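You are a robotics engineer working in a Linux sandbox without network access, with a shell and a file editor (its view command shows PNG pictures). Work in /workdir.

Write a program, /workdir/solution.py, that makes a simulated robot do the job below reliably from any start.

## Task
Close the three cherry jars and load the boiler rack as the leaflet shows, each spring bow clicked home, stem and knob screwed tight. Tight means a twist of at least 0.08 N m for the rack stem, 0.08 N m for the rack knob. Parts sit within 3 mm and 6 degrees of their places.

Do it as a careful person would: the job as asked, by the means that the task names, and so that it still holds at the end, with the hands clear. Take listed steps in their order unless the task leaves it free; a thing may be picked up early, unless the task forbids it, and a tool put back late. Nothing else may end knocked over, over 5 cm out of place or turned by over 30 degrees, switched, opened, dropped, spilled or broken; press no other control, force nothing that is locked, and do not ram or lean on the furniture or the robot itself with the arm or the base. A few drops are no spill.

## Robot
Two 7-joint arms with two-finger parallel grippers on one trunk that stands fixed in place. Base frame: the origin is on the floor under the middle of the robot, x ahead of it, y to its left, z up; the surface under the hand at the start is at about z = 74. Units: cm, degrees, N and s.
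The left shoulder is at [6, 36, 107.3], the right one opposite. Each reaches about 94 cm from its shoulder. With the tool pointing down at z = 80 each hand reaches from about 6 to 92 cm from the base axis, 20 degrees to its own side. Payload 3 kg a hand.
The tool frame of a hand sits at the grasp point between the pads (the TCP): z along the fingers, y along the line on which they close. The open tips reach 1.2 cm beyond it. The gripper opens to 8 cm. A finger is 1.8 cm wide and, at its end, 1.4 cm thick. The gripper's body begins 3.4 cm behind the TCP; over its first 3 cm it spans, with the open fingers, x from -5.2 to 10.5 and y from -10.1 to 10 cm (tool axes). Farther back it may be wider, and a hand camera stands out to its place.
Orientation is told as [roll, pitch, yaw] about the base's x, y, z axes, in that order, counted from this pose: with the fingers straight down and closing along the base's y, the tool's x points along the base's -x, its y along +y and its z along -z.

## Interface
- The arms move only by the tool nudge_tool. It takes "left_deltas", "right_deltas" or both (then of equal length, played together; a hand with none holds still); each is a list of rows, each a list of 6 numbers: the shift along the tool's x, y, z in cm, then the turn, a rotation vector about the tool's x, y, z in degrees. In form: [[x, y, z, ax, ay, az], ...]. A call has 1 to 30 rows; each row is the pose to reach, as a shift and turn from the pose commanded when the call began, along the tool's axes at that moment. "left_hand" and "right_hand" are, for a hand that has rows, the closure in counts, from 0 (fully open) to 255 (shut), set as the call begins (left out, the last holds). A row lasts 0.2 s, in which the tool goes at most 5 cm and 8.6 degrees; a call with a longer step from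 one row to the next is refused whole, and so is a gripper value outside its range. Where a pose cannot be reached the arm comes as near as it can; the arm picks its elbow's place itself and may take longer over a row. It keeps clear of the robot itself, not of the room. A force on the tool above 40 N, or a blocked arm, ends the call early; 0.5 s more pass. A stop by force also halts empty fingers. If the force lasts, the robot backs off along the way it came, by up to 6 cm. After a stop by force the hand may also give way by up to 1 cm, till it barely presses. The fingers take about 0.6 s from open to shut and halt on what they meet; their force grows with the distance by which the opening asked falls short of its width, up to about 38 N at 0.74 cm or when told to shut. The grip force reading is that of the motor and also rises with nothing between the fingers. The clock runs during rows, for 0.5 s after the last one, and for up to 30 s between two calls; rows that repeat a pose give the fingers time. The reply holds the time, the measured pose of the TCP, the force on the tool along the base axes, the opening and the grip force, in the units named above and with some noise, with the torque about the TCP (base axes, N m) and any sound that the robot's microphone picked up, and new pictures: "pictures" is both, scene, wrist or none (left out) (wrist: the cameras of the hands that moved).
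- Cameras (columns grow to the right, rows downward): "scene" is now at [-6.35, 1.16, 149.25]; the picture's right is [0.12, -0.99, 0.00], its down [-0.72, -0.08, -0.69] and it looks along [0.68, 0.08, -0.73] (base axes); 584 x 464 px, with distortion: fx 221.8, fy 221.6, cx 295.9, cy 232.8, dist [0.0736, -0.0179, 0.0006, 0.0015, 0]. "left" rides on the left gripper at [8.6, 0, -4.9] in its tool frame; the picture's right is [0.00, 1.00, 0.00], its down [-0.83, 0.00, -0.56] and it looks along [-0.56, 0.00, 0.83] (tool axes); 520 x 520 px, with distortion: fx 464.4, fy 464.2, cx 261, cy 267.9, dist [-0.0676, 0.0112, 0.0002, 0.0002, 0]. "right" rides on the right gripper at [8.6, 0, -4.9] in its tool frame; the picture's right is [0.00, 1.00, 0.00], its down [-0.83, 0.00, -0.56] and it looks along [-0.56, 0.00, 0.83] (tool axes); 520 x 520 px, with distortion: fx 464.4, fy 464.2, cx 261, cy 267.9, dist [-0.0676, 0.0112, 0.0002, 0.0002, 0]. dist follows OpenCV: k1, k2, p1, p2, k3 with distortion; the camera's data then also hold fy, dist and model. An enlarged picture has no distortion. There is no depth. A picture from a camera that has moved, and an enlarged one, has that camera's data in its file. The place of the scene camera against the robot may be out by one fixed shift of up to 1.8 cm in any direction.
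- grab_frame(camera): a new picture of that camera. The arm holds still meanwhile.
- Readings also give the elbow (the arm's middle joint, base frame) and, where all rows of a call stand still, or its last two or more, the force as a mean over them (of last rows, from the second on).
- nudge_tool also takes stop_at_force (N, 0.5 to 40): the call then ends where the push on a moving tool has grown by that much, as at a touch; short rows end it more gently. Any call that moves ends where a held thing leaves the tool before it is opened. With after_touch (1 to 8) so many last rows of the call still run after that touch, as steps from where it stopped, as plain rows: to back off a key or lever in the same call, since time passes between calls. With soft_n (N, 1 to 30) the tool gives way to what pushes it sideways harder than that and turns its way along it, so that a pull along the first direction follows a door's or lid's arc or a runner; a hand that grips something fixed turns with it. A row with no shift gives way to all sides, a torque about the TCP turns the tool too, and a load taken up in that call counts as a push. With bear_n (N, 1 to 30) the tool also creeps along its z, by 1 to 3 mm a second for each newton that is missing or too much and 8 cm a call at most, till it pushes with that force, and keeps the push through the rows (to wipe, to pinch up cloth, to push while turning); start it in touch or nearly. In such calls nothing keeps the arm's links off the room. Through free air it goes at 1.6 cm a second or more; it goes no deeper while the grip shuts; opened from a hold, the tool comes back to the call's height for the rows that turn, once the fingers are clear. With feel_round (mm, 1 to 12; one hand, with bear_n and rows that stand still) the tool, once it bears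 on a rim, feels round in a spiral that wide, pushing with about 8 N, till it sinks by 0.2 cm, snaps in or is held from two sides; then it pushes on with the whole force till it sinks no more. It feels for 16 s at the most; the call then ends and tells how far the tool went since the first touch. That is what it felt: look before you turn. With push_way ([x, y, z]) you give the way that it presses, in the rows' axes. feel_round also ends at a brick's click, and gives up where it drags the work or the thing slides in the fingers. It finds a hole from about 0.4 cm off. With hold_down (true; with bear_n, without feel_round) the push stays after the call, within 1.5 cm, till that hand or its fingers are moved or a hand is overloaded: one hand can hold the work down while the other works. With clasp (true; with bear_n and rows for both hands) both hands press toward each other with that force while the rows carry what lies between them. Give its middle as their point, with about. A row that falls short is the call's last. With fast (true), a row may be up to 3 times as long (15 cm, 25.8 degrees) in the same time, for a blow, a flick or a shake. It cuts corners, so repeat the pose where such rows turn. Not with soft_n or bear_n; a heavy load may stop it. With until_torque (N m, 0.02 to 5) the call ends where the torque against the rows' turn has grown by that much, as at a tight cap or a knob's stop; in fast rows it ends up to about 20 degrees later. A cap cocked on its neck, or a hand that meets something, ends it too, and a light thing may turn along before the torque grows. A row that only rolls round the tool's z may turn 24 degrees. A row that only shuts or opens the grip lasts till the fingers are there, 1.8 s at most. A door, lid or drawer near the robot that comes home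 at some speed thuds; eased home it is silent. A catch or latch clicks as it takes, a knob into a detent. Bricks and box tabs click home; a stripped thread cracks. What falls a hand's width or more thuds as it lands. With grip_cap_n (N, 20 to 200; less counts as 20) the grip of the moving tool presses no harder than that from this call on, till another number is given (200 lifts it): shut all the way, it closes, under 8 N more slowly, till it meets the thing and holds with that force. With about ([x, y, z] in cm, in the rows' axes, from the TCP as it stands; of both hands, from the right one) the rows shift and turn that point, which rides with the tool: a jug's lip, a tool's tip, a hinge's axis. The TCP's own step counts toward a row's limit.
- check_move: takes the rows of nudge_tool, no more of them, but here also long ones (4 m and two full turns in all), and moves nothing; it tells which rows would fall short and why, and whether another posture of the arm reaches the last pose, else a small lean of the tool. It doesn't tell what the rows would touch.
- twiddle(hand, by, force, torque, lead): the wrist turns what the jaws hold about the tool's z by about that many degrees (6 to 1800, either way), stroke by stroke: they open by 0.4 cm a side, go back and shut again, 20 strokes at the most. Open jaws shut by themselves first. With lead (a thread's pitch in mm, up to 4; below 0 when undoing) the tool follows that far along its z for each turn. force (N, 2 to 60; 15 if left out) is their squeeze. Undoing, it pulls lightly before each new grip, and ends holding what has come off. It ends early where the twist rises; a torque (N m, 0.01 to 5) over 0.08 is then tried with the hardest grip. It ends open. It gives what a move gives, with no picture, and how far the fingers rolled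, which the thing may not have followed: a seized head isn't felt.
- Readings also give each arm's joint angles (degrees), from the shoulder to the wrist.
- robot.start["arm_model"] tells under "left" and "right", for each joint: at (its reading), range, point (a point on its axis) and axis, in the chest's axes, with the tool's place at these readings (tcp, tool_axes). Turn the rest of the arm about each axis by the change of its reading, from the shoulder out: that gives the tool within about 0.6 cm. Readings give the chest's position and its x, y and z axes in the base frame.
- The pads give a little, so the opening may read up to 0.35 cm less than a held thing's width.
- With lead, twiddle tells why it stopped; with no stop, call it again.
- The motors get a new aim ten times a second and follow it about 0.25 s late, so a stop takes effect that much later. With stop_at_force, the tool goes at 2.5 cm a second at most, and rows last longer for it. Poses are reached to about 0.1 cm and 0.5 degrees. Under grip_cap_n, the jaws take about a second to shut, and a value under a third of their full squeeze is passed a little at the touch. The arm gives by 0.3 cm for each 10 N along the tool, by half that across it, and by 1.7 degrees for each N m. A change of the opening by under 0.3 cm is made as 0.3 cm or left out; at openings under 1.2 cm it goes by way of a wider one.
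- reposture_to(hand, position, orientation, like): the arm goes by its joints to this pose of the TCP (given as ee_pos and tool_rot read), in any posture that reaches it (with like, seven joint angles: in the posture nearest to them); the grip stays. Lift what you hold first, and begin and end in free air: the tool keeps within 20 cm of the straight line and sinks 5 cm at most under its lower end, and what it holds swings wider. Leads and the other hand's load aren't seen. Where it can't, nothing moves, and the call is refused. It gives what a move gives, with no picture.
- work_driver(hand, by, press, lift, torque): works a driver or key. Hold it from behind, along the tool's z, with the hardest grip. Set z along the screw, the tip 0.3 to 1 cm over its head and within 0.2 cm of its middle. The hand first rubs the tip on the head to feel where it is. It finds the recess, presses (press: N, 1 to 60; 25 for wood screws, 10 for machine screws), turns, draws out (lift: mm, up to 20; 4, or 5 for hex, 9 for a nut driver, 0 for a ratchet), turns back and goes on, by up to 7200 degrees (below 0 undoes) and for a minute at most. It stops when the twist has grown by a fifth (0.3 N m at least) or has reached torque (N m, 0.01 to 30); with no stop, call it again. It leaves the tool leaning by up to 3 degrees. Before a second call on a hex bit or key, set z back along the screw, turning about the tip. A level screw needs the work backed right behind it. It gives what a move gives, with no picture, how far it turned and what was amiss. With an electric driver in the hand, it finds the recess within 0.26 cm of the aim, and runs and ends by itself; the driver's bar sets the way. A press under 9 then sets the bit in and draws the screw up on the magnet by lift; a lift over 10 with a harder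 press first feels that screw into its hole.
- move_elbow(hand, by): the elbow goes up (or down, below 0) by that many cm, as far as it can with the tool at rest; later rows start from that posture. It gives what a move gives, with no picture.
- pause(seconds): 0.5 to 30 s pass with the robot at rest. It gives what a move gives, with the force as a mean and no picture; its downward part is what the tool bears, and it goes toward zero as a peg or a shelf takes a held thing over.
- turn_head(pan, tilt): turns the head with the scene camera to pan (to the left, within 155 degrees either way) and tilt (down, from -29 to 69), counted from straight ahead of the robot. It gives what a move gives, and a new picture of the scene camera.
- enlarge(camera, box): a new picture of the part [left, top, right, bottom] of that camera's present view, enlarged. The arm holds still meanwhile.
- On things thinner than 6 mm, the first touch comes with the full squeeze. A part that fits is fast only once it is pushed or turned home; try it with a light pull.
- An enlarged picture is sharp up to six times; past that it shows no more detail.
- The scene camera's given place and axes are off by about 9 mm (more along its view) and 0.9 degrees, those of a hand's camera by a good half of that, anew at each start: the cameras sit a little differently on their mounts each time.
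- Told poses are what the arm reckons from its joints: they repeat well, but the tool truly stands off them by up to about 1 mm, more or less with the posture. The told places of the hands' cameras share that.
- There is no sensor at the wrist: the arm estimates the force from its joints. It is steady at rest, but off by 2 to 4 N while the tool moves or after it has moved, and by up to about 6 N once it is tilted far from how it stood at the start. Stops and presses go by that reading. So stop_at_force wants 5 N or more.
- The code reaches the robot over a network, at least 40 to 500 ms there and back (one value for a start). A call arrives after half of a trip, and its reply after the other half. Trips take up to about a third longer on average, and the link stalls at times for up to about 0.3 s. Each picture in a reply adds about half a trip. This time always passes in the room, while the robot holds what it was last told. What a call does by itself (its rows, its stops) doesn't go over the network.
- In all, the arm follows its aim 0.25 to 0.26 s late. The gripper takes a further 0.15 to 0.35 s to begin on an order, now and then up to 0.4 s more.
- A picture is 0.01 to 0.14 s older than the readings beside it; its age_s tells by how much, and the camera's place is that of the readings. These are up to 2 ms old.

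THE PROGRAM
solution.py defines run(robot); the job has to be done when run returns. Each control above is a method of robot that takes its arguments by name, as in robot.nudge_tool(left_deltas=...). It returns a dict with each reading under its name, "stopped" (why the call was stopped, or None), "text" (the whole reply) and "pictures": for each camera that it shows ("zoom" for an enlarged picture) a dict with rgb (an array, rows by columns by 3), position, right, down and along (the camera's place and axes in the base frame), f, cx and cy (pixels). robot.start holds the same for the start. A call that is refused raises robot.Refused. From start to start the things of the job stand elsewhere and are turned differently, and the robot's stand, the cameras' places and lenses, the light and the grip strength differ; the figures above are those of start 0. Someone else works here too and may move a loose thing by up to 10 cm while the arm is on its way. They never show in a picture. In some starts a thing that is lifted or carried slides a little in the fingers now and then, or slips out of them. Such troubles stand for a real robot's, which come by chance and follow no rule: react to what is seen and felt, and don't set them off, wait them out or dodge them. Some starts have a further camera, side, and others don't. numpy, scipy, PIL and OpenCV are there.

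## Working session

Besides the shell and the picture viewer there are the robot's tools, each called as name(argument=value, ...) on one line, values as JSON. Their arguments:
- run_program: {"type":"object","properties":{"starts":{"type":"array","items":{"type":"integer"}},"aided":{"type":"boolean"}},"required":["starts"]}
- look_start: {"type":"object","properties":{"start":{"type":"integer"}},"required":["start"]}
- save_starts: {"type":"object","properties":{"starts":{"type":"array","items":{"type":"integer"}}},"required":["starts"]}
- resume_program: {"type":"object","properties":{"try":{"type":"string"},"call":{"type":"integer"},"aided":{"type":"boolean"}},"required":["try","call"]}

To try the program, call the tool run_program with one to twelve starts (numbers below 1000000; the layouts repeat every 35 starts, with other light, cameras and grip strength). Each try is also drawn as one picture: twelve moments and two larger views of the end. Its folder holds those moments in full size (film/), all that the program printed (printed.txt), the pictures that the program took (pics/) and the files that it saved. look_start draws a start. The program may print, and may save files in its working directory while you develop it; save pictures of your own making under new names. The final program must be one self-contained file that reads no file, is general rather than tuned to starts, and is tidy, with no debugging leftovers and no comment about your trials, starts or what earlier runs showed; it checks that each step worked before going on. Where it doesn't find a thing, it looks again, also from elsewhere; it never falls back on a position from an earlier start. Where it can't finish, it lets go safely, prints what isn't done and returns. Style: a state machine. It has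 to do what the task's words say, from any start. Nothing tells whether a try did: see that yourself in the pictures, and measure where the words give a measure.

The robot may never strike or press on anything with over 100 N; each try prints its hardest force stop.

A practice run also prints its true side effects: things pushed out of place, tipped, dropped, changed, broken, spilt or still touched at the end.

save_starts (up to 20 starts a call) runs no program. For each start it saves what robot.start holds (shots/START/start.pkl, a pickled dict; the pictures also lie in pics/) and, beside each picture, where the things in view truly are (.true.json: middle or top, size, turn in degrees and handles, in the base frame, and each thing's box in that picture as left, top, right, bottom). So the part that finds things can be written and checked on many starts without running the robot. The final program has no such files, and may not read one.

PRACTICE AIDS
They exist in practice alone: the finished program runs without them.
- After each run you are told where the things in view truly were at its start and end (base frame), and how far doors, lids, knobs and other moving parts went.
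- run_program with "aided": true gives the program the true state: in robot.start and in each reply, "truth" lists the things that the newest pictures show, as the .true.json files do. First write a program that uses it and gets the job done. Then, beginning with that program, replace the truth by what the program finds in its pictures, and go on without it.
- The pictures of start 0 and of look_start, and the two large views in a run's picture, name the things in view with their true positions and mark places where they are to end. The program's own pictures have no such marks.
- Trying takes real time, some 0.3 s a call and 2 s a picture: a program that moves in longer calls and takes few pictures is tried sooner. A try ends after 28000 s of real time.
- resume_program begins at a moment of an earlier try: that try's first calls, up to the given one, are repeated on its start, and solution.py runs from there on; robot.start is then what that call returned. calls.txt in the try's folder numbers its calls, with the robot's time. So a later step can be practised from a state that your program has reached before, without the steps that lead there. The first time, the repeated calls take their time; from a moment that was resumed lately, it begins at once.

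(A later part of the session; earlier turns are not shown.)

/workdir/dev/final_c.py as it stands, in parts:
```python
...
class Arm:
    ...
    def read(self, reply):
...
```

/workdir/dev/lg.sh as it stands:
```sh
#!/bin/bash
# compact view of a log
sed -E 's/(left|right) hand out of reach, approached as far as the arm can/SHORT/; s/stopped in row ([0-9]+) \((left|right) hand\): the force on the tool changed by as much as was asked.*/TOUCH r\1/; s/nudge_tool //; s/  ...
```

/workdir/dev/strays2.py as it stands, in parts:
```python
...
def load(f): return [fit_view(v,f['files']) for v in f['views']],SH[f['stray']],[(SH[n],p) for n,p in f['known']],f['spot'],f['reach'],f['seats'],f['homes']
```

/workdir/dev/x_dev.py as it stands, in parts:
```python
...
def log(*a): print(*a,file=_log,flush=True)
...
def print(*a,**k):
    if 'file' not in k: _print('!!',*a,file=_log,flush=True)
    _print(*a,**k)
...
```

```bash
cd /workdir; cat dev/x_dev.py; cat dev/lab.py | head -80; cat dev/w2.py; cat dev/src/p4_world.py
```

```text
# ---- development wrapper (never part of the final program) ----
import pickle,traceback,time,sys
np.set_printoptions(precision=2,suppress=True,linewidth=200)
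_log=open('log.txt','w')
def log(*a): print(*a,file=_log,flush=True)
NAMES={'boiler rack':RACK,'cherry jar':JAR,'rubber ring':RING,'glass lid':LID,'spring bow':BOW,'rack stem':STEM,'rack knob':KNOB,'boiler thermometer':THERMOMETER}
class Spy:
    def __init__(s,r): s.r=r; s.start=r.start; s.Refused=r.Refused; s.n=0; s.truth=None; s.t=0; s.pic=None; s.picn=0
    def __getattr__(s,k):
        def f(**a):
            rep=getattr(s.r,k)(**a); s.n+=1; s.t=rep.get('t',s.t)
            if k=='enlarge': s.truth=rep.get('truth'); s.pic=rep['pictures']['zoom']; s.picn=s.n
            if 'left_ee_pos' in rep: CALLS.append((s.n,k,JOB.now if JOB else '',{q:rep[q] for q in rep if q.split('_')[0] in('left','right','t')}))
            ex={q:v for q,v in rep.items() if q in('heard','fingers rolled','strokes') or 'out of reach' in q}
            if rep.get('stopped') or ex:
                h=a.get('hand') or ('left' if 'left_deltas' in a else 'right')
                log(f'   [{s.n}] {k} {h} p={rep[h+"_ee_pos"]} F={rep[h+"_ft_force"]} w={rep[h+"_width"]} q={rep[h+"_joint angles"] if any("reach" in q for q in ex) else ""}',(rep['stopped'] or '')[:90],ex or '')
            return rep
        return f
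SPY=None; JOB=None; FITS=[]; CALLS=[]; WORLDS=[]
def dump_world():
    T=JOB.world.things
    WORLDS.append(dict(n=SPY.n,things=[(t.shape.name,t.pose,t.doubt,t.done,T.index(t.carrier) if t.carrier in T else getattr(t.carrier,'name',None)) for t in T],errors=[a.camera_error for a in JOB.arms]))
def truth_off(shape,pose):
    T=[t for t in SPY.truth or [] if NAMES.get(t['name']) is shape]
    if not T: return ''
    c=place(pose,{RACK:[0,0,2.35],RING:[.5,0,.1],BOW:[0,0,-.93]}.get(shape,(shape.low+shape.high)*[0,0,.5]))[0]
    t=min(T,key=lambda t:norm(c-t['centre'])); dy=heading(pose)-t['yaw']-(30 if shape is RACK else 0)
    if shape is BOW: dy=wrap(2*dy)/2
    return f"err={c-t['centre']}"+(f" dyaw={wrap(dy):.1f}" if shape.period else '')+f" tilt={lean(pose):.1f}/{t['tilt']}"
_measure=World.measure
def measure(self,view,thing,spans,pivot=None,**k):
    global fit
    got=[]; f0=fit; before=thing.pose
    def spy(*a,**k): got.append(f0(*a,**k)); return got[-1]
    fit=spy
    try: ok=_measure(self,view,thing,spans,pivot,**k)
    finally: fit=f0
    f=next((g for g in got if norm(g.pose-thing.pose)<1e-6),got[0]); held=isinstance(thing.carrier,Arm)
    FITS.append(dict(n=SPY.picn,state=JOB.now,shape=thing.shape.name,guess=before,spans=spans,pivot=pivot,pose=f.pose,support=f.support,ok=ok,camera=view.camera,held=held,
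        screens=[(s.name,p) for s,p in self.screens(thing)],fingers=[p for s,p in view.screens],truth=SPY.truth))
    log(f"   [{SPY.picn}] {'held ' if held else ''}{thing.shape.name} {'ok' if ok else 'FAIL'} sup={f.support:.2f}{'/'.join(['']+['%.2f'%g.support for g in got if g is not f])}{'W' if len(got)>1 and f is got[0] else ''} sh={f.share:.2f} moved={origin(f.pose-before)} {truth_off(thing.shape,f.pose)}")
    return ok
World.measure=measure
_fs=find_stray
def find_stray(views,shape,known,spot,reach,seats,homes,hunches):
    t=time.process_time(); p,m=_fs(views,shape,known,spot,reach,seats,homes,hunches)
    FITS.append(dict(stray=shape.name,views=[dict(n=v.n,camera=v.camera,fingers=[q for _,q in v.screens]) for v in views],known=[(s.name,q) for s,q in known],spot=spot,reach=reach,seats=seats,homes=homes,pose=p,merit=m,truth=SPY.truth))
    log(f'   [{SPY.picn}] STRAY {shape.name} spot={spot[:2].round()} r={reach} m={m:.2f} at={origin(p)} up={p[2,2]:.2f} {truth_off(shape,p)} ({time.process_time()-t:.0f}s)'); return p,m
_ce=camera_error
def camera_error(views,poses):
    r=_ce(views,poses); log('   calib',steps_of(r[0]),'misfit %.3f'%r[2],truth_off(RACK,r[1])); FITS.append(dict(calib=[(v.n,p) for v,p in zip(views,poses)],error=r[0])); return r
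_re=Arm.raise_elbow
def raise_elbow(self):
    g=lambda:(self.posture(self.pose).elbow-self.reply[self.name+'_elbow'],self.posture(self.pose).roll+self.mid_roll-self.roll); a=g(); n=SPY.n; p=self.pose; _re(self)
    if SPY.n>n: log(f'   [{SPY.n}] elbow {self.name} off {a[0]} roll {a[1]:.0f} -> {g()[0]} {g()[1]:.0f} moved {steps_of(inv(p)@self.pose)}')
Arm.raise_elbow=raise_elbow
_look=Arm.look
def look(self):
    v=_look(self); v.n=SPY.picn; return v
Arm.look=look
def _wrap(name):
    f=getattr(Job,name)
    def g(self):
        self.now=name; t=time.process_time(); log(f'[{SPY.n}] t={SPY.t} {name}')
        if name=='choose': dump_world()
        r=f(self)
        if name=='choose' and r in(self.locate,self.regrip):
            p=self.plan; log(f'   PLAN {p.part.shape.name} at {origin(p.part.pose)} {p.arm.name} cost={p.cost:.1f} tilt={lean(p.entry):.0f} roll={p.arm.posture(p.entry).roll:.0f} i={int(p.index[0])}', 'handover' if p.then else '' if p.seat.base else 'DETOUR')
        if name in('survey','search'): log('   missing',[s.name for s in SOUGHT if self.world.missing(s)])
        return r
    g.__name__=name; setattr(Job,name,g)
for _n in 'survey anchor search seek follow_rack calibrate review choose locate grasp hand_over carry insert release regrip tighten check recover let_go push_free inspect unscrew put_back'.split():
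    if hasattr(Job,_n): _wrap(_n)
_print=print
def print(*a,**k):
    if 'file' not in k: _print('!!',*a,file=_log,flush=True)
    _print(*a,**k)
def run(robot):
    global SPY,JOB
    SPY=Spy(robot); JOB=Job(SPY)
    try: JOB.run()
    except Exception: log(traceback.format_exc()); print('CRASH',traceback.format_exc()[-300:])
    log('cpu',time.process_time()); pickle.dump(FITS,open('fits.pkl','wb')); pickle.dump(dict(calls=CALLS,worlds=WORLDS,start={k:v for k,v in robot.start.items() if k!='truth'}),open('calls.pkl','wb'))
import glob,pickle,sys,time,json,os
sys.path.insert(0,'/workdir/dev')
for _p in sorted(glob.glob('/workdir/dev/src/p*.py')): exec(compile(open(_p).read(),_p,'exec'))
from mont import mont
np.set_printoptions(precision=2,suppress=True,linewidth=170)
NAMES={'boiler rack':RACK,'cherry jar':JAR,'rubber ring':RING,'glass lid':LID,'spring bow':BOW,'rack stem':STEM,'rack knob':KNOB,'boiler thermometer':THERMOMETER}
def true_pose(t):
    s=NAMES[t['name']]; c=np.array(t['centre'],float); y=t['yaw']
    if s is RACK: return move(c[0],c[1],74,az=y+30)
    if s is RING: return move(*c,az=y)@move(-.5,0,-.1)
    if s is BOW: return move(*c,az=y)@move(ax=t['tilt'])@move(0,0,.93)
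    return move(*c,az=y)@move(0,0,-t['size'][2]/2)
def draw(view,items,im=None,k=1):
    if im is None: im=cv2.resize((np.exp(view.logs+WOOD)-10).clip(0,255).astype(np.uint8)[...,::-1],None,fx=k,fy=k,interpolation=cv2.INTER_CUBIC).copy()
    for it in items:
        s=sight(view,it[0],it[1],it[2] if len(it)>2 else ())
        for u in (view.project(s.points)+.5)*k-.5: cv2.circle(im,tuple(int(x) for x in np.round(u*16)),12,(0,255,0),-1,cv2.LINE_AA,4)
    return im
def loadpic(f):
    j=json.load(open(f[:-4]+'.json')); j={k:(np.array(v) if isinstance(v,list) else v) for k,v in j.items()}; j['rgb']=cv2.imread(f)[...,::-1].copy(); return j

def load_survey(s):
    fs=sorted(glob.glob(f'/workdir/runs/*_start{s}/tiles.pkl')) or [f'/workdir/runs/007_start{s}/survey.pkl']
    return pickle.load(open(fs[-1],'rb'))
def scene_error(views,T):
    """true scene camera error from the truth"""
    items=[(NAMES[t['name']],true_pose(t)) for t in T if t['name'] in ('boiler rack','rubber ring','cherry jar','rack knob','boiler thermometer','glass lid','rack stem')]
    V=View.from_above(views,(20,-75),(135,85)); cam=views[0].camera
    P=[];U=[]
    for sh,p in items:
        if sh in (LID,STEM): continue
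        f=fit(V,sh,p,[4.5,4.5,0,0,0,4]); c=(sh.low+sh.high)/2 if sh is not RACK else [0,0,1.2]
        if f.support>.4: P.append(place(p,c)[0]); U.append(V.project(place(f.pose,c))[0])
    from scipy.optimize import least_squares
    sh_of=lambda x,v=None: cam@inv(motion(x))@inv(cam)
    x=least_squares(lambda x:np.r_[(V.project(place(sh_of(x),np.array(P)))-U).ravel(),x/2],np.zeros(6),loss='soft_l1').x
    for k in range(2):
        S=[sight(v,sh,sh_of(x)@p) for v in views for sh,p in items]; S=[s for s in S if len(s.points)>10]; back=inv(sh_of(x))
        x,sup=adjust(S,lambda t,v:sh_of(t)@back,np.array([6,6,6,4,4,4.]),x)
    return x,sup
def run_views(run):
    """call number -> picture file, for the enlarge calls of a run"""
    calls=[int(l.split()[0]) for l in open(f'/workdir/runs/{run}/calls.txt') if l.split()[-1]=='enlarge']
    return dict(zip(calls,sorted(glob.glob(f'/workdir/runs/{run}/pics/*_zoom.png'),key=lambda f:int(os.path.basename(f).split('_')[0]))))
SH={s.name:s for s in SOUGHT}
def fit_view(f,files):
    v=View.of(loadpic(files[f['n']])); v.camera=f['camera']; v.screens=[(FINGER,q) for q in f['fingers']]; return v
def load_table(run):
    l,c,f,ce=pickle.load(open(f'/workdir/runs/{run}/table.pkl','rb')); return View(l.astype(np.float32),c,f,ce)
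def load_tiles(run):
    return [loadpic(f) for f in list(run_views(run).values())[:6]]
def load_world(run,i=-1):
    C=pickle.load(open(f'/workdir/runs/{run}/calls.pkl','rb'))
    class R: start=C['start']
    W=World(); arms=[Arm(R,n) for n in ('left','right')]; w=C['worlds'][i]
    for a,e in zip(arms,w['errors']): a.camera_error=e
    for n,p,db,dn,c in w['things']: t=Thing(SH[n],p,db); t.done=dn; W.things.append(t)
    for t,x in zip(W.things,w['things']):
        if isinstance(x[4],int): t.attach(W.things[x[4]])
    return W,arms
SURVEYS=sorted(os.path.basename(d) for d in glob.glob('/workdir/runs/03[12]_start*'))
exec(open('/workdir/dev/plansim.py').read().split("if __name__")[0])
TRUE={30:{'jar':[(55.4,43.7),(77.2,46.9),(93.6,31.9)],'thermometer':[(76.3,35.3)],'stem':[(76.5,21.3)],'knob':[(76.4,28.3)],'holder':[(76.4,28.3)]},
      31:{'jar':[(88.6,23.2),(65.1,-5),(38.2,26.1)],'thermometer':[(77.9,23.6)],'stem':[(76.3,9.7)],'knob':[(77.1,16.6)],'holder':[(77.1,16.6)]}}
def world_new(s):
    things,(l,c,f,ce)=pickle.load(open(f'/workdir/dev/world{s}.pkl','rb'))
    _,arms=load_world(SURVEYS[0]); W=World([Thing(SH[n],p,.1) for n,p,d in things])
    for t in W.things:
        for xy in TRUE.get(s,{}).get(t.shape.name,[]):
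            if norm(origin(t.pose)[:2]-xy)<3: t.pose=move(*(xy-origin(t.pose)[:2]))@t.pose
    for a in arms: a.pose=a.aim=a.park; a.roll=a.mid_roll+a.posture(a.park).roll
    P=Planner(W,arms); P.table=View(l.astype(np.float32),c,f,ce)
    return W,P


# ------------------------------------------------------------------------------------------------
# What stands where, and the room that it leaves for the hands
# ------------------------------------------------------------------------------------------------

Sought = namedtuple("Sought", "count support colour rests")
ON_TABLE = move(z=TABLE_Z)
# What to look for and in which order, how clear a find has to be, and how each thing rests.
SOUGHT = {
    LEAFLET: Sought(1, 0.33, 0.5, [ON_TABLE]),
    BOWL: Sought(1, 0.36, 0.5, [ON_TABLE]),
    RACK: Sought(1, 0.42, 0.7, [ON_TABLE]),
    THERMOMETER: Sought(1, 0.45, 0.15, [ON_TABLE @ PEGS[1]]),
    KNOB: Sought(1, 0.62, 0.4, [ON_TABLE @ PEGS[1]]),
    HOLDER: Sought(1, 0.3, 0, []),
    STEM: Sought(1, 0.35, 0, []),
    JAR: Sought(3, 0.42, 0.2, [ON_TABLE]),
    RING: Sought(3, 0.5, 0.55, [ON_TABLE @ RING_STANDS[1]]),
    TRAY: Sought(1, 0.3, 0, []),
    LID: Sought(3, 0.5, 0.45, [ON_TABLE @ LID_STANDS[1]]),
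    STAND: Sought(1, 0.45, 0.45, [ON_TABLE]),
    BOW: Sought(3, 0.48, 0.3, [ON_TABLE @ move(z=0.6, ax=90)]),
}
NEAR = [0.15, 0.15, 0.1, 1.5, 1.5, 1.5]


class Thing:
    """A shape at a pose that is known to within `doubt`; it moves along with its carrier."""

    def __init__(self, shape, pose, doubt):
        self.shape, self.doubt = shape, doubt
        self.reviewed = self.done = False
        self.carrier, self.local = None, pose

    @property
    def pose(self):
        return self.carrier.pose @ self.local if self.carrier else self.local

    @pose.setter
    def pose(self, pose):
        self.local = inv(self.carrier.pose) @ pose if self.carrier else pose

    def attach(self, carrier):
        pose, self.carrier = self.pose, carrier
        self.pose = pose

    def in_hand(self):
        return isinstance(self.carrier, Arm)

    def upright_rod(self):
        return self.shape in RODS and lean(self.pose) < 30

    def middle(self):
        return place(self.pose, (self.shape.low + self.shape.high) / 2)[0]

    def points(self):
        return place(self.pose, self.shape.skin)


def box_gaps(points, low, high):
    """How far points lie outside a box; below 0 inside it."""
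    beyond = np.maximum(low - points, points - high)
    return norm(beyond.clip(0), axis=-1) + np.minimum(beyond.max(-1), 0)


def hand_gaps(points, opening):
    """How far points, in the tool's frame, lie outside the hand and its wrist."""
    mirrored = np.column_stack([points[:, 0], np.abs(points[:, 1]), points[:, 2]])
    boxes = [box_gaps(mirrored, *box) for box in (*FINGER_BOXES + [0, opening / 2, 0], *HAND_BOXES)]
    wrist = np.hypot((norm(points[:, :2], axis=1) - WRIST_RADIUS).clip(0),
                     (points[:, 2] - WRIST_START).clip(0))
    return np.min([*boxes, wrist], axis=0)


def crowding(gaps):
    """The cost of coming this close to something. The hand is rounder than its boxes."""
    costs = (1.2 / np.maximum(gaps, 0.15) - 0.48).clip(0) + 40 * (0.15 - gaps).clip(0)
    return np.where(gaps < -0.5, np.inf, costs)


class World:
    def __init__(self, things=()):
        self.things = list(things)

    def all(self, shape):
        return [thing for thing in self.things if thing.shape is shape]

    def missing(self, shape):
        return SOUGHT[shape].count - len(self.all(shape))

    def screens(self, behind=None):
        return [(thing.shape, thing.pose) for thing in self.things if thing is not behind]

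    def points(self, but):
        return np.vstack([thing.points() for thing in self.things if thing is not but])

    def held_by(self, arm):
        return next((thing for thing in self.things if thing.carrier is arm), None)

    def to_do(self, shape):
        """The parts of a kind that are not yet in place, less any on which another one leans."""
        parts = [part for part in self.all(shape) if not part.done]
        parts.sort(key=lambda part: part.points()[:, 2].max())
        return [part for index, part in enumerate(parts)
                if all(cKDTree(part.points()).query(upper.points())[0].min() > 0.7
                       for upper in parts[index + 1:])]

    # Finding things

    def hints(self, shape):
        """Where a shape may be, going by the things that belong with it."""
        loose = {kind: [thing.pose for thing in self.all(kind) if not thing.carrier]
                 for kind in SOUGHT}
        if shape is HOLDER:
            ways = [(knob, origin(other - knob)) for knob in loose[KNOB]
                    for other in loose[THERMOMETER] if apart(knob, other) < 9]
            return [move(*origin(knob), az=np.degrees(np.arctan2(way[1], way[0]))) @ inv(PEGS[1])
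                    for knob, way in ways]
        if shape is TRAY and len(loose[RING]) == 3:
            return [min(loose[RING], key=lambda ring: apart(ring, np.mean(loose[RING], axis=0)))
                    @ inv(RING_STANDS[1])]
        fixture, places = {STEM: (HOLDER, PEGS[:1]), KNOB: (HOLDER, PEGS[1:2]),
                           THERMOMETER: (HOLDER, PEGS[2:]), RING: (TRAY, RING_STANDS),
                           LID: (TRAY, LID_STANDS), BOW: (STAND, SADDLES)}.get(shape, (RACK, []))
        return [pose @ local for pose in loose[fixture] for local in places]

    def overlaps(self, shape, pose):
        """Whether a shape would take up the room of a thing that is known already."""
        fixtures = [TRAY, HOLDER] + [STAND] * bool(shape is BOW and lean(pose) < 30)
        others = [thing.points() for thing in self.things if thing.shape not in fixtures]
        if not others or shape in fixtures:
            return False
        gaps = cKDTree(np.vstack(others)).query(place(pose, shape.skin), distance_upper_bound=1)[0]
        return np.mean(gaps < 0.6) > 0.2

    def discover(self, view, low, high, doubt):
        """Add the missing things that a view shows between two corners."""
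        for shape, sought in SOUGHT.items():
            if not self.missing(shape):
                continue
            fits = [fit(view, shape, hint, [2, 2, 0, 0, 0, 12], self.screens())
                    for hint in self.hints(shape)]
            if shape is BOW:  # its colours are those of a bow on the bare table
                fits = [found._replace(colour=1) for found in fits]
            for rest in sought.rests:
                fits += find(view, shape, rest, low, high, self.screens(), self.missing(shape) + 3)
            for found in sorted(fits, key=lambda found: -found.support * found.colour ** 0.5):
                if (self.missing(shape) and found.support > sought.support and found.share > 0.4
                        and found.colour >= sought.colour and not self.overlaps(shape, found.pose)):
                    self.things.append(Thing(shape, found.pose, doubt))

    def share(self, view, thing):
        """How much of a thing a view should show."""
        return sight(view, thing.shape, thing.pose, self.screens(thing)).share

    def measure(self, view, thing, spans, pivot=None):
        """Move a thing to where a view shows it, and say whether it does.

        A thing that is known well stays about where it is, unless it clearly fits better elsewhere.
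        """
        screens = self.screens(thing)
        found = fit(view, thing.shape, thing.pose, spans, screens, pivot)
        if thing.doubt < 0.2:
            near = fit(view, thing.shape, thing.pose, np.minimum(spans, NEAR), screens, pivot)
            found = near if near.support > 0.85 * found.support else found
        bare_rim = thing.shape is RING and found.colour < 0.1  # a jar's has the edges of a ring
        if bare_rim or found.support < 0.75 * SOUGHT[thing.shape].support or found.share < 0.05:
            return False
        thing.pose = found.pose
        return True

    def turn_over(self, view, part):
        """Correct a lid on the table that a close view shows the other way up, and say if so."""
        if part.shape is not LID or part.middle()[2] > TABLE_Z + 0.9:
            return False
        kept, turned = (fit(view, LID, pose, [0.3, 0.3, 0.2, 3, 3, 0], self.screens(part))
                        for pose in (part.pose, part.pose @ move(z=LID.high[2], ax=180)))
        if turned.support < kept.support + 0.08:
            return False
        part.pose = turned.pose
        return True

    def refresh(self, view):
        """Measure the things in doubt that are well in view."""
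        for thing in self.things:
            share = 0.25 if thing.shape is LEAFLET else 0.6
            if (thing.doubt > 0.2 and sight(view, thing.shape, thing.pose).share > share
                    and self.share(view, thing) > 0.2
                    and self.measure(view, thing, [thing.doubt + 1] * 2 + [0, 0, 0, 10])):
                thing.doubt = 0.1
                thing.done = thing.done and norm(origin(thing.local)[:2]) < 0.4

    def unsettle(self, point):
        """Put in doubt the things near a point that lie loose."""
        for thing in self.things:
            above = [other for other in self.things if other.done and other.carrier is thing.carrier
                     and other.pose[2, 3] > thing.pose[2, 3]]
            loose = not thing.done or (thing.shape in (RING, LID) and not above)
            if loose and not thing.in_hand() and norm((thing.middle() - point)[:2]) < 20:
                thing.doubt, thing.reviewed = max(thing.doubt, 0.5), False

    # Keeping clear of them

    def gaps(self, arm, tools, opening, part=None, at=None):
        """How near the arm comes to anything at each tool pose.

        The hand works on `part`, at the pose `at`; what lies right below that is not in the way.
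        """
        others = [thing for thing in self.things if thing is not part and thing.carrier is not arm]
        points = np.vstack([thing.points() for thing in others] + [[0, 0, -99]])
        doubts = np.hstack([np.full(len(thing.shape.skin), thing.doubt) for thing in others] + [0])
        if part and at[2, 3] > TABLE_Z + 1 and lean(at) < 8:
            beside = norm((points - origin(at))[:, :2], axis=1) > min(part.shape.radius, 2.9) + 0.15
            beside |= points[:, 2] > place(at, part.shape.skin)[:, 2].max()
            points, doubts = points[beside], doubts[beside]
        load = None if part else self.held_by(arm)
        corners = np.vstack([grid(*box.T) for box in HAND_BOXES])
        tips = grid([-0.9, 0.9], [-opening / 2 - 1.4, opening / 2 + 1.4], [1.2])
        posture, gaps = arm.posture(tools), []
        for tool, wrist, forearm in zip(tools, posture.wrist, posture.forearm):
            housing = wrist + 8 * arm.side * unit(np.cross(tool[:3, 2], forearm))
            body, tip = (place(tool, each)[:, 2].min() for each in (corners, tips))
            hanging = place(tool @ load.local, load.shape.hull)[:, 2] if load else ()
            floor = min(body, tip, *hanging)
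            near = (points[:, 2] + doubts > floor - 3) & (norm(points - origin(tool), axis=1) < 40)
            local = place(inv(tool), points[near])
            each = [hand_gaps(local, opening)]
            each += [norm(points[near] - middle + back * forearm, axis=1) - radius
                     for middle, radius in ((wrist, 8), (housing, 5.3)) for back in (0, 12)]
            if load:
                each += [box_gaps(place(inv(load.local), local), load.shape.low, load.shape.high)]
            gaps.append(min((np.min(each, axis=0) - doubts[near]).min(initial=9), body - TABLE_Z,
                            9 if tip > TABLE_Z - 0.3 else -1))
        return np.array(gaps)

    def effort(self, arm, tools, opening, part=None, at=None):
        """The cost of holding the tool at each pose: inf where it is out of reach or of room."""
        flat = tools.reshape(-1, 4, 4)
        costs = np.maximum(arm.strain(flat), arm.strain(move(z=5) @ flat))
        costs[flat[:, 2, 2] > -0.4] = np.inf
        fine = np.isfinite(costs)
        costs[fine] += crowding(self.gaps(arm, flat[fine], opening, part, at))
        return costs.reshape(tools.shape[:-2])

    def inside(self, points, but):
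        """How many of the points lie inside things other than one."""
        return np.sum([shape.contains(place(inv(at), points)) for shape, at in self.screens(but)])

    def hidden(self, points, eyes, behind=None):
        """The share of the points that is hidden from each eye."""
        starts, ends = np.tile(points, (len(eyes), 1)), np.repeat(eyes, len(points), axis=0)
        hidden = np.zeros(len(starts), bool)
        for shape, pose in self.screens(behind):
            hidden |= shape.hides(place(inv(pose), starts), place(inv(pose), ends))
        return hidden.reshape(-1, len(points)).mean(1)
```

```bash
cd /workdir; cat runs/043_start58/printed.txt | tail -20; dev/lg.sh runs/043_start58/log.txt | grep -n "PLAN bow" ; dev/lg.sh runs/043_start58/log.txt | tail -120 | cut -c1-230
```

```text
insert: stopped in row 7 (right hand): the force on the tool passed its limit at 40 N (the readings are from after the stop); the commanded pose is now the measured one
insert: the bow didn't go home
carry: stopped in row 17 (right hand): the force on the tool passed its limit at 40 N (the readings are from after the stop); the commanded pose is now the measured one
carry: stopped in row 16 (right hand): the force on the tool passed its limit at 40 N (the readings are from after the stop); the commanded pose is now the measured one
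No hand can get a lid to its place.
Not in place: 1 x lid, 3 x bow, 1 x stem, 1 x knob, 1 x thermometer.
42: PLAN bow at [82.15 3.58 74.6] left cost=6.8 tilt=7 roll=121 i=75 DETOUR
64: PLAN bow at [85.73 -17.76 74.6] right cost=6.9 tilt=12 roll=119 i=54 DETOUR
267: PLAN bow at [39.56 -19.66 74.56] left cost=.4 tilt=0 roll=-118 i=0 handover
 [378] elbow left off [-9.8 -6.61 3.55] roll -24 -> [-3.29 -2.01 .48] -8 moved [.02 .01 -.04 0. .1 -.1]
 [384] held bow ok sup=.76/.54W sh=.96 mv[.02 .33 -.52] err=[-.04 -.01 .03] dyaw=.3 tilt=49.7/49
 [386] held bow ok sup=.76/.76 sh=.96 mv[.04 0. -.01] err=[0. -.01 .02] dyaw=.3 tilt=49.5/49
[391] t=1097.5 carry
 [396] held bow ok sup=.69/.47W sh=.78 mv[-.04 .06 -.28] err=[0. .05 .03] dyaw=.5 tilt=.5/0
 [396] rack ok sup=.68/.68 sh=.66 mv[-.02 -.02 -0.] err=[.02 -.01 .05] dyaw=.3 tilt=.0/0
 [396] jar ok sup=.52/.52 sh=.70 mv[.03 0. 0.] err=[.05 -.04 -0.] tilt=.0/0
 [399] held bow ok sup=.74/.75 sh=.78 mv[0. -0. -0.] err=[-.04 -.01 -.02] dyaw=.4 tilt=.1/1
 [399] rack ok sup=.73/.73 sh=.64 mv[0. -0. -0.] err=[.02 -.01 .05] dyaw=.3 tilt=.0/0
 [399] jar ok sup=.52/.52 sh=.73 mv[-.01 .01 0.] err=[.04 -.03 -0.] tilt=.0/0
[400] t=1123.3 insert
 [402] right p=[61.01, 2.48, 84.81] F=[-2.4, -1.4, 4.9] w=6.75 stopped in row 7 (right hand): the force on the tool passed its limit at 40 N (the reading {'heard': 'snap'}
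!! insert: stopped in row 7 (right hand): the force on the tool passed its limit at 40 N (the readings are from after the stop); the commanded pose is now the measured one
[402] t=1131.3 recover
[403] t=1134.5 choose
[403] t=1134.5 carry
 [405] held bow ok sup=.67/.67 sh=.77 mv[0. -.01 .03] err=[-.04 .05 -.06] dyaw=.3 tilt=.7/1
 [405] rack ok sup=.59/.59 sh=.66 mv[-.02 .03 -0.] err=[0. .02 .05] dyaw=.3 tilt=.0/0
 [405] jar FAIL sup=.19/.18W sh=.71 mv[-.08 -.13 -0.] err=[-.16 -.13 -6.7] tilt=.0/1
 [408] held bow ok sup=.71/.71 sh=.77 mv[0. -.02 .01] err=[-.03 -.02 .03] dyaw=.2 tilt=.3/0
 [408] rack ok sup=.63/.63 sh=.63 mv[.02 -.01 0.] err=[.02 .01 .05] dyaw=.3 tilt=.0/0
 [408] jar FAIL sup=.23/.23W sh=.73 mv[-.09 -.02 -0.] err=[-.15 -.03 -3.8] tilt=.0/0
[409] t=1145.4 insert
!! insert: the bow didn't go home
[411] t=1153.5 recover
[412] t=1156.0 carry
 [414] right p=[60.19, -44.1, 83.59] F=[.5, 2.4, -.4] w=6.75 stopped in row 17 (right hand): the force on the tool passed its limit at 40 N (the readin 
!! carry: stopped in row 17 (right hand): the force on the tool passed its limit at 40 N (the readings are from after the stop); the commanded pose is now the measured one
[414] t=1167.3 recover
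[415] t=1169.8 choose
[415] t=1169.8 review
 [418] bow ok sup=.54 sh=.84 mv[.13 -.08 0.] err=[.05 -.03 -0.] dyaw=.4 tilt=.0/0
[418] t=1181.1 choose
[418] t=1181.1 review
 [420] rack ok sup=.62 sh=.72 mv[.08 -.02 0.] err=[.09 -.01 .05] dyaw=.1 tilt=.0/0
 [420] lid ok sup=.62 sh=1.00 mv[-.05 .01 -0.] err=[.07 -.01 .05] tilt=.0/0
 [420] lid ok sup=.76 sh=1.00 mv[-.01 -.04 -0.] err=[.07 -0. .05] tilt=.0/0
 [420] lid FAIL sup=.32 sh=1.00 mv[-1.45 .74 -0.] err=[4.47 -6.88 .05] tilt=.0/0
 [423] lid FAIL sup=.22 sh=1.00 mv[-.42 -.04 -0.] err=[5.51 -7.65 .05] tilt=.0/0
 [424] elbow left off [-5.07 -8.86 3.57] roll -18 -> [-1.69 -3.35 .47] -7 moved [0. .02 -.02 -.1 0. -.1]
 [427] lid FAIL sup=.16 sh=1.00 mv[-.49 1.27 -0.] err=[5.44 -6.34 .05] tilt=.0/0
[427] t=1204.7 choose
[427] t=1204.7 carry
 [429] elbow right off [13.62 12.91 5.3] roll 28 -> [5.17 3.94 .53] 10 moved [.03 .02 -.02 .3 .4 -0.]
 [430] right p=[60.28, -44.65, 82.95] F=[3.0, 1.2, -4.9] w=6.79 stopped in row 16 (right hand): the force on the tool passed its limit at 40 N (the readin 
!! carry: stopped in row 16 (right hand): the force on the tool passed its limit at 40 N (the readings are from after the stop); the commanded pose is now the measured one
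[430] t=1217.6 recover
[431] t=1220.0 choose
[431] t=1220.0 carry
 [433] held bow FAIL sup=.30/.25W sh=.88 mv[.02 .23 -.27] err=[.12 .61 -1.42] dyaw=1.2 tilt=2.4/7
 [433] held bow FAIL sup=.30/.25W sh=1.00 mv[-.31 -.3 -1.45] err=[-.26 -.03 -2.59] dyaw=-1.0 tilt=9.6/7
 [435] right p=[60.21, -44.14, 82.63] F=[1.3, .6, -.8] w=6.75 TOUCH r3
 [436] held bow FAIL sup=.30/.27W sh=.87 mv[.04 .18 -.26] err=[.11 .55 -1.37] dyaw=.2 tilt=1.5/6
 [436] held bow FAIL sup=.32/.27W sh=.98 mv[-.27 -.35 -1.3] err=[-.26 -.25 -2.36] dyaw=.8 tilt=19.0/6
 [438] right p=[60.04, -44.08, 82.64] F=[2.6, .0, -4.6] w=6.75 TOUCH r2
 [439] held bow FAIL sup=.28/.27W sh=.87 mv[.01 .1 -.3] err=[.09 .43 -1.41] dyaw=.2 tilt=1.6/6
 [439] held bow FAIL sup=.31/.27W sh=1.00 mv[-.23 -.38 -1.48] err=[-.16 -.26 -2.55] dyaw=.2 tilt=15.3/6
 [441] right p=[59.9, -44.08, 82.6] F=[2.0, .6, -4.5] w=6.75 TOUCH r3
 [442] held bow FAIL sup=.28/.26W sh=.87 mv[.02 .1 -.31] err=[.08 .44 -1.52] dyaw=.4 tilt=.8/6
 [442] held bow FAIL sup=.30/.26W sh=1.00 mv[.03 -.46 -1.47] err=[.11 -.33 -2.66] dyaw=-4.7 tilt=13.5/6
 [444] right p=[59.94, -43.99, 82.65] F=[2.1, -.2, -4.9] w=6.75 TOUCH r2
[444] t=1240.4 insert
 [445] right p=[59.95, -44.0, 82.65] F=[1.6, -1.0, -4.3] w=6.75 TOUCH r3
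[445] t=1241.7 release
[447] t=1245.6 choose
[447] t=1245.6 seek
 [456] STRAY lid spot=[61. 2.] r=20 m=.12 at=[71. -12.71 77.7] up=.70 err=[6.83 -24.12 -5.28] tilt=45.5/0 (17s)
 [463] STRAY lid spot=[62. 14.] r=20 m=.12 at=[48.54 26.81 77.67] up=-.36 err=[-6.17 16.41 -5.95] tilt=68.7/0 (8s)
 [472] STRAY lid spot=[62. -14.] r=20 m=.12 at=[72.33 -22.23 76.67] up=.26 err=[13.41 23.07 -5.38] tilt=74.7/0 (20s)
 [479] STRAY lid spot=[40. 14.] r=20 m=.15 at=[47.23 24.19 77.41] up=.40 err=[-8.25 14.58 -5.75] tilt=66.5/0 (9s)
 [490] STRAY lid spot=[47. 25.] r=6 m=.16 at=[47.41 27.13 76.87] up=-.00 err=[-7.27 16.7 -6.53] tilt=90.0/0 (5s)
 [501] STRAY lid spot=[84. 14.] r=20 m=.11 at=[77.54 31.11 78.01] up=.18 err=[13.53 19.66 -5.28] tilt=79.4/0 (9s)
 [507] elbow left off [-7.59 -5.55 3.44] roll -17 -> [-3.26 -2.74 .62] -8 moved [.02 .01 -.06 -.2 -.1 0.]
 [510] STRAY lid spot=[40. -14.] r=20 m=.10 at=[58.86 -10.45 76.49] up=.92 err=[3.78 -20.68 -6.35] tilt=22.4/0 (8s)
 [520] STRAY lid spot=[84. -14.] r=20 m=.15 at=[93.64 -32.51 77.36] up=-.76 err=[33.77 12.89 -5.3] tilt=40.5/0 (13s)
 [527] STRAY lid spot=[62. 42.] r=20 m=.16 at=[49.68 29.27 76.32] up=.05 err=[-4.96 18.87 -7.05] tilt=87.0/0 (9s)
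 [535] STRAY lid spot=[50. 29.] r=6 m=.15 at=[46.55 26.81 77.97] up=.15 err=[-8.13 16.39 -5.35] tilt=81.6/0 (6s)
 [544] STRAY lid spot=[62. -42.] r=20 m=.24 at=[59.92 -45.14 75.81] up=-.97 err=[.52 .05 -6.98] tilt=14.1/0 (10s)
 [552] STRAY lid spot=[60. -45.] r=6 m=.23 at=[59.97 -45.19 75.8] up=-.97 err=[.56 0. -6.99] tilt=13.4/0 (4s)
 [562] STRAY lid spot=[40. 42.] r=20 m=.16 at=[43.73 24.25 77.11] up=-.25 err=[-11.74 14.69 -6.44] tilt=75.4/0 (7s)
 [570] STRAY lid spot=[43. 25.] r=6 m=.15 at=[47.23 26.98 76.81] up=.09 err=[-7.45 16.55 -6.54] tilt=85.1/0 (7s)
 [578] STRAY lid spot=[84. 42.] r=20 m=.11 at=[78.57 39.06 76.19] up=.30 err=[14.54 27.64 -7.03] tilt=72.5/0 (5s)
 [588] STRAY lid spot=[40. -42.] r=20 m=.25 at=[60.07 -45.16 75.22] up=-1.00 err=[.57 .14 -7.58] tilt=.2/0 (6s)
 [596] STRAY lid spot=[60. -45.] r=6 m=.22 at=[60.11 -45.31 75.71] up=-.99 err=[.66 -.06 -7.08] tilt=7.3/0 (4s)
 [603] STRAY lid spot=[84. -42.] r=20 m=.14 at=[93.36 -35.12 83.7] up=.14 err=[34.44 10.09 1.59] tilt=81.9/0 (5s)
[603] t=1836.7 choose
[603] t=1836.7 seek
 [610] STRAY bow spot=[60. -44.] r=20 m=.25 at=[60.06 -45.15 78.88] up=1.00 err=[.46 .09 -4.15] dyaw=-.9 tilt=3.2/0 (14s)
 [618] STRAY bow spot=[60. -45.] r=6 m=.25 at=[59.49 -45.07 79.17] up=-1.00 err=[-.12 .2 -2.] dyaw=1.1 tilt=1.5/0 (6s)
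 [625] STRAY bow spot=[62. -42.] r=20 m=.31 at=[59.76 -45.26 78.38] up=-1.00 err=[.17 .02 -2.79] dyaw=-.2 tilt=1.5/0 (14s)
 [628] elbow right off [-.28 -14.81 4.88] roll -24 -> [.16 -3.19 .56] -5 moved [.06 -.03 -.01 -.05 .1 .09]
 [634] STRAY bow spot=[60. -45.] r=6 m=.25 at=[59.43 -45.08 80.24] up=1.00 err=[-.23 .24 -2.78] dyaw=.9 tilt=4.2/0 (8s)
 [642] STRAY bow spot=[40. -42.] r=20 m=.14 at=[31.58 -27.32 75.32] up=.11 err=[-28.05 18.91 -6.88] dyaw=3.3 tilt=83.7/0 (15s)
 [649] STRAY bow spot=[84. -42.] r=20 m=.21 at=[87.4 -55.51 75.02] up=-1.00 err=[27.8 -10.21 -6.15] dyaw=2.3 tilt=.3/0 (11s)
 [657] STRAY bow spot=[87. -56.] r=6 m=.19 at=[91.83 -54.71 75.2] up=-.94 err=[32.25 -9.72 -6.02] dyaw=2.4 tilt=19.2/0 (7s)
 [664] STRAY bow spot=[62. -14.] r=20 m=.14 at=[77.04 -12.58 77.34] up=.92 err=[-.15 -5.44 -.21] dyaw=-.8 tilt=22.7/0 (24s)
 [671] STRAY bow spot=[40. -14.] r=20 m=.17 at=[50.77 .32 77.09] up=.03 err=[15.13 -15.94 2.47] dyaw=4.9 tilt=88.5/90 (14s)
 [672] elbow right off [-7.4 14.74 4.87] roll 26 -> [-2.19 5.33 .59] 9 moved [.01 .01 -0. -0. 0. 0.]
 [675] elbow right off [8.94 -8.18 3.54] roll -20 -> [2.87 -2.38 .63] -6 moved [.05 -.03 .04 -0. .1 -0.]
 [681] STRAY bow spot=[51. 0.] r=6 m=.11 at=[53.09 1.38 78.01] up=.27 err=[17.34 -14.93 3.15] dyaw=55.5 tilt=74.2/90 (7s)
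 [690] STRAY bow spot=[84. -14.] r=20 m=.23 at=[72.85 -12.85 77.14] up=.05 err=[-4.34 -6.28 .39] dyaw=15.6 tilt=87.1/0 (19s)
 [693] elbow right off [14.94 14.76 6.72] roll 31 -> [5.16 3.8 .52] 10 moved [-.04 .03 .01 -.1 -0. 0.]
 [702] STRAY bow spot=[73. -13.] r=6 m=.15 at=[76.26 -12.71 78.2] up=.80 err=[-1.05 -5.75 .75] dyaw=3.3 tilt=36.7/0 (10s)
 [712] STRAY bow spot=[62. 14.] r=20 m=.17 at=[45.25 22.46 77.91] up=-.06 err=[9.61 7.51 3.37] dyaw=82.2 tilt=86.3/90 (21s)
 [719] STRAY bow spot=[46. 23.] r=6 m=.20 at=[44.89 23.74 76.82] up=1.00 err=[8.59 8.14 1.29] dyaw=1.8 tilt=.0/90 (10s)
 [720] elbow left off [6.47 14.37 3.88] roll 27 -> [2.43 5.4 .5] 11 moved [-.02 .01 0. .1 -.1 0.]
 [728] STRAY bow spot=[40. 14.] r=20 m=.16 at=[45.25 22.14 78.03] up=.11 err=[9.54 7.24 3.33] dyaw=-68.8 tilt=83.9/90 (16s)
 [729] elbow left off [11.38 13.95 4.23] roll 26 -> [4.7 4.81 .6] 10 moved [-.03 -0. -.02 0. .1 -0.]
 [736] STRAY bow spot=[46. 22.] r=6 m=.18 at=[45.01 23.67 77.09] up=1.00 err=[8.78 8.08 1.56] dyaw=-7.1 tilt=4.4/90 (7s)
 [747] STRAY bow spot=[84. 14.] r=20 m=.16 at=[74.74 23.37 75.02] up=-.06 err=[-2.39 31.79 -1.63] dyaw=.0 tilt=86.5/0 (20s)
 [754] STRAY bow spot=[75. 24.] r=6 m=.17 at=[75.03 23.84 74.81] up=-.55 err=[-2.3 32.1 -1.38] dyaw=11.2 tilt=56.8/0 (6s)
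 [761] STRAY bow spot=[62. 42.] r=20 m=.18 at=[50.36 29.24 77.51] up=1.00 err=[14.06 13.64 1.98] dyaw=4.7 tilt=.2/90 (16s)
 [769] STRAY bow spot=[50. 29.] r=6 m=.20 at=[51.4 25.64 74.67] up=.00 err=[14.53 9.31 .07] dyaw=-80.0 tilt=90.0/90 (11s)
 [776] STRAY bow spot=[40. 42.] r=20 m=.12 at=[31.46 25.45 74.94] up=-.08 err=[-4.8 10.78 .41] dyaw=-44.3 tilt=85.4/90 (14s)
 [784] STRAY bow spot=[84. 42.] r=20 m=.14 at=[77.3 35.34 78.71] up=-.01 err=[.01 43.76 2.02] dyaw=11.4 tilt=89.4/0 (10s)
[784] t=2603.0 choose
!! No hand can get a lid to its place.
[784] t=2603.0 let_go
!! Not in place: 1 x lid, 3 x bow, 1 x stem, 1 x knob, 1 x thermometer.
cpu 804.752513177
```

```bash
cd /workdir; cat > /tmp/bowstat.py <<'E'
import pickle,glob,re,numpy as np
for d in sorted(glob.glob('runs/04[013]_start*')+glob.glob('runs/03[678]_start*')):
    try: C=pickle.load(open(d+'/calls.pkl','rb'))['calls']
    except Exception as e: continue
    L=open(d+'/log.txt').read()
    snaps={int(n) for n in re.findall(r"\[(\d+)\] nudge_tool.*'snap'",L)}
    by={c[0]:c for c in C}
    out=[]
    for n in sorted(snaps):
        k=n
        while k-1 in by and by[k-1][2]=='insert': k-=1
        h='left' if abs(by[n][3]['left_width']-6.75)<.2 else 'right'
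        out.append(' '.join('%.2f/%.0f'%(by[j][3][h+'_ee_pos'][2],by[j][3][h+'_ft_force'][2]) for j in range(k-1,n+1) if j in by))
    print(d[5:],' | '.join(out))
E
python3 /tmp/bowstat.py; grep -n "\[40[0-4]\]" runs/043_start58/log.txt; sed -n 398,405p runs/043_start58/calls.txt | cut -c1-300
```

```text
036_start141 
036_start142 88.29/1 84.56/21 | 88.39/2 84.69/20 84.30/33 | 88.33/2 84.64/19 84.33/36
036_start147 88.30/0 84.64/22 84.25/34 | 88.28/2 84.32/18 | 88.25/1 84.37/20
036_start148 88.31/-2 84.50/19 | 88.18/-0 84.39/18 | 88.18/-2 84.33/18
036_start150 88.29/-1 84.48/19 84.28/35 | 88.25/-1 84.36/17 | 88.29/-2 84.38/-1
036_start153 88.14/0 84.49/19 | 88.39/-0 84.72/19 84.38/33 | 88.26/1 84.61/19 84.47/34
036_start74 88.25/-1 84.45/17 84.27/27 | 88.29/1 84.58/19 84.26/26 | 88.34/0 84.62/21 84.24/32
036_start89 88.23/0 84.46/19 | 88.28/0 84.57/24 | 88.23/1 84.49/1
037_start141 88.33/1 84.37/18 | 88.28/0 84.63/21 84.32/32 | 88.30/0 84.51/20 84.30/36
037_start150 88.32/-1 84.34/18 | 88.33/-1 84.37/18 | 88.30/1 84.60/20
037_start154 88.31/0 84.43/17 | 88.35/-0 84.46/19 | 88.31/-1 84.65/18 84.34/32
037_start156 88.28/2 84.55/22 | 88.32/2 84.67/21 84.33/33 | 88.29/2 84.56/19 84.34/32
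037_start157 88.32/-1 84.60/20 | 88.36/0 84.47/2 | 88.38/1 84.58/20
037_start158 88.29/1 84.60/20 | 88.31/-2 84.55/21 | 88.32/-0 84.53/21
037_start178 88.27/1 84.50/23 | 88.25/1 84.49/3 | 88.25/1 84.52/22
037_start5 88.32/2 84.67/21 84.32/33 | 88.36/2 84.61/22 | 88.39/1 84.67/23
038_start176 
038_start177 88.26/1 84.54/20 | 88.31/1 84.52/21 | 88.45/-1 84.66/1
038_start179 88.29/0 84.59/20 84.29/34 | 88.30/-1 84.70/16 84.36/28 | 88.25/-0 84.57/20 84.32/32
038_start182 88.30/1 84.45/22 | 88.39/1 84.63/20 84.31/33
038_start183 88.25/1 84.50/20 | 88.30/-1 84.44/17 | 88.33/-1 84.54/21
038_start188 88.26/-2 84.62/18 84.30/32 | 88.32/1 84.65/19 84.29/30 | 88.33/0 84.73/16 84.34/28
038_start189 88.34/1 84.55/21 | 88.30/0 84.42/20 | 88.28/0 84.62/21 84.27/34
038_start192 88.26/-2 84.63/1 | 88.14/-1 84.37/18 | 88.34/-2 84.58/2
041_start210 
041_start213 
041_start215 
041_start224 
041_start227 
041_start233 
043_start100 
043_start101 88.30/4 84.49/18 84.30/31 | 88.18/2 84.33/25 | 88.29/0 84.39/18
043_start27 88.31/0 84.53/20 | 88.27/1 84.49/20 | 88.29/2 84.66/20 84.27/32
043_start58 88.57/-1 84.90/18 84.81/5
043_start65 88.28/-1 84.58/3 | 88.26/1 84.58/23 | 88.30/0 84.55/19
043_start66 
283:[400] t=1123.3 insert
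284:   [402] nudge_tool right p=[61.01, 2.48, 84.81] F=[-2.4, -1.4, 4.9] w=6.75 q= stopped in row 7 (right hand): the force on the tool passed its limit at 40 N (the reading {'heard': 'snap'}
286:[402] t=1131.3 recover
287:[403] t=1134.5 choose
288:[403] t=1134.5 carry
398 1119.5 s nudge_tool
399 1119.8 s enlarge
400 1123.3 s nudge_tool
401 1129.1 s nudge_tool
402 1131.3 s nudge_tool
403 1134.5 s nudge_tool
404 1135.7 s nudge_tool
405 1136.0 s enlarge
```

```bash
cd /workdir; cat runs/043_start66/printed.txt | tail; dev/lg.sh runs/043_start66/log.txt | tail -42 | cut -c1-200
```

```text
locate: the jar isn't where it was
No hand can get a jar to its place.
Not in place: 1 x jar, 3 x ring, 3 x lid, 3 x bow, 1 x stem, 1 x knob, 1 x thermometer.
 [103] rack ok sup=.61/.62 sh=.76 mv[-.04 -.01 0.] err=[-.06 -.07 .05] dyaw=-.6 tilt=.0/0
 [103] jar ok sup=.51/.52 sh=.95 mv[-.03 .09 -.01] err=[-.07 -.04 -.01] tilt=.3/0
[103] t=294.8 choose
 PLAN thermometer at [77.87 23.45 76.] left cost=8.7 tilt=45 roll=-69 i=2 DETOUR
[103] t=294.8 locate
 [107] thermometer ok sup=.77/.77 sh=.40 mv[.01 .01 -.01] err=[.01 -.11 -.01] tilt=.3/0
 [109] thermometer ok sup=.73/.74 sh=.61 mv[.03 .04 .04] err=[0. -.07 .03] tilt=.3/0
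[109] t=325.5 grasp
[114] t=338.3 carry
 [117] held thermometer ok sup=.82/.85 sh=.51 mv[-.07 .12 .04] err=[-.05 .07 .08] tilt=89.9/90
 [120] held thermometer ok sup=.81/.83 sh=.51 mv[.01 .04 .05] err=[-.04 .03 .07] tilt=89.9/90
[121] t=352.1 insert
 [122] left p=[38.66, 18.65, 75.53] F=[-.2, 2.2, .9] w=1.08 TOUCH r5
[122] t=353.8 release
[124] t=357.7 choose
[124] t=357.7 seek
 [133] STRAY thermometer spot=[35. 15.] r=20 m=.57 at=[28.98 9.58 74.75] up=-.00 err=[-.15 .02 .04] tilt=90.0/89 (10s)
 [134] elbow left off [12.48 12.72 3.94] roll 26 -> [5.29 4.27 .58] 10 moved [-.02 -.01 0. -.1 0. .1]
 [142] STRAY thermometer spot=[36. 16.] r=6 m=.63 at=[29.01 9.64 74.61] up=.01 err=[-.12 .07 -.01] tilt=89.5/89 (7s)
[142] t=412.2 choose
 PLAN jar at [88.55 23. 74.] left cost=2.8 tilt=24 roll=-96 i=13 
[142] t=412.2 locate
 [145] jar ok sup=.64/.64 sh=1.00 mv[-.01 .2 -.02] err=[-.07 -0. -.02] tilt=.0/0
 [147] jar FAIL sup=.11/.07W sh=1.00 mv[-.6 -.32 0.] err=[-7.07 -2.62 -.02] tilt=.0/0
!! locate: the jar isn't where it was
[147] t=433.5 recover
[149] t=439.1 choose
[149] t=439.1 review
 [151] knob ok sup=.80 sh=1.00 mv[-.06 .08 -0.] err=[-.07 -.06 -0.] tilt=.0/0
 [151] holder ok sup=.80 sh=.82 mv[.03 .06 -0.] 
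 [151] stem ok sup=.77 sh=1.00 mv[-.06 .13 -0.] err=[-.09 -.1 -0.] tilt=.0/0
[151] t=442.5 choose
[151] t=442.5 search
 missing []
[154] t=449.8 choose
[154] t=449.8 review
 [156] jar ok sup=.55 sh=1.00 mv[.03 .07 -0.] err=[.01 -.12 -0.] tilt=.0/0
[156] t=453.0 choose
!! No hand can get a jar to its place.
[156] t=453.0 let_go
!! Not in place: 1 x jar, 3 x ring, 3 x lid, 3 x bow, 1 x stem, 1 x knob, 1 x thermometer.
cpu 115.972531323
```

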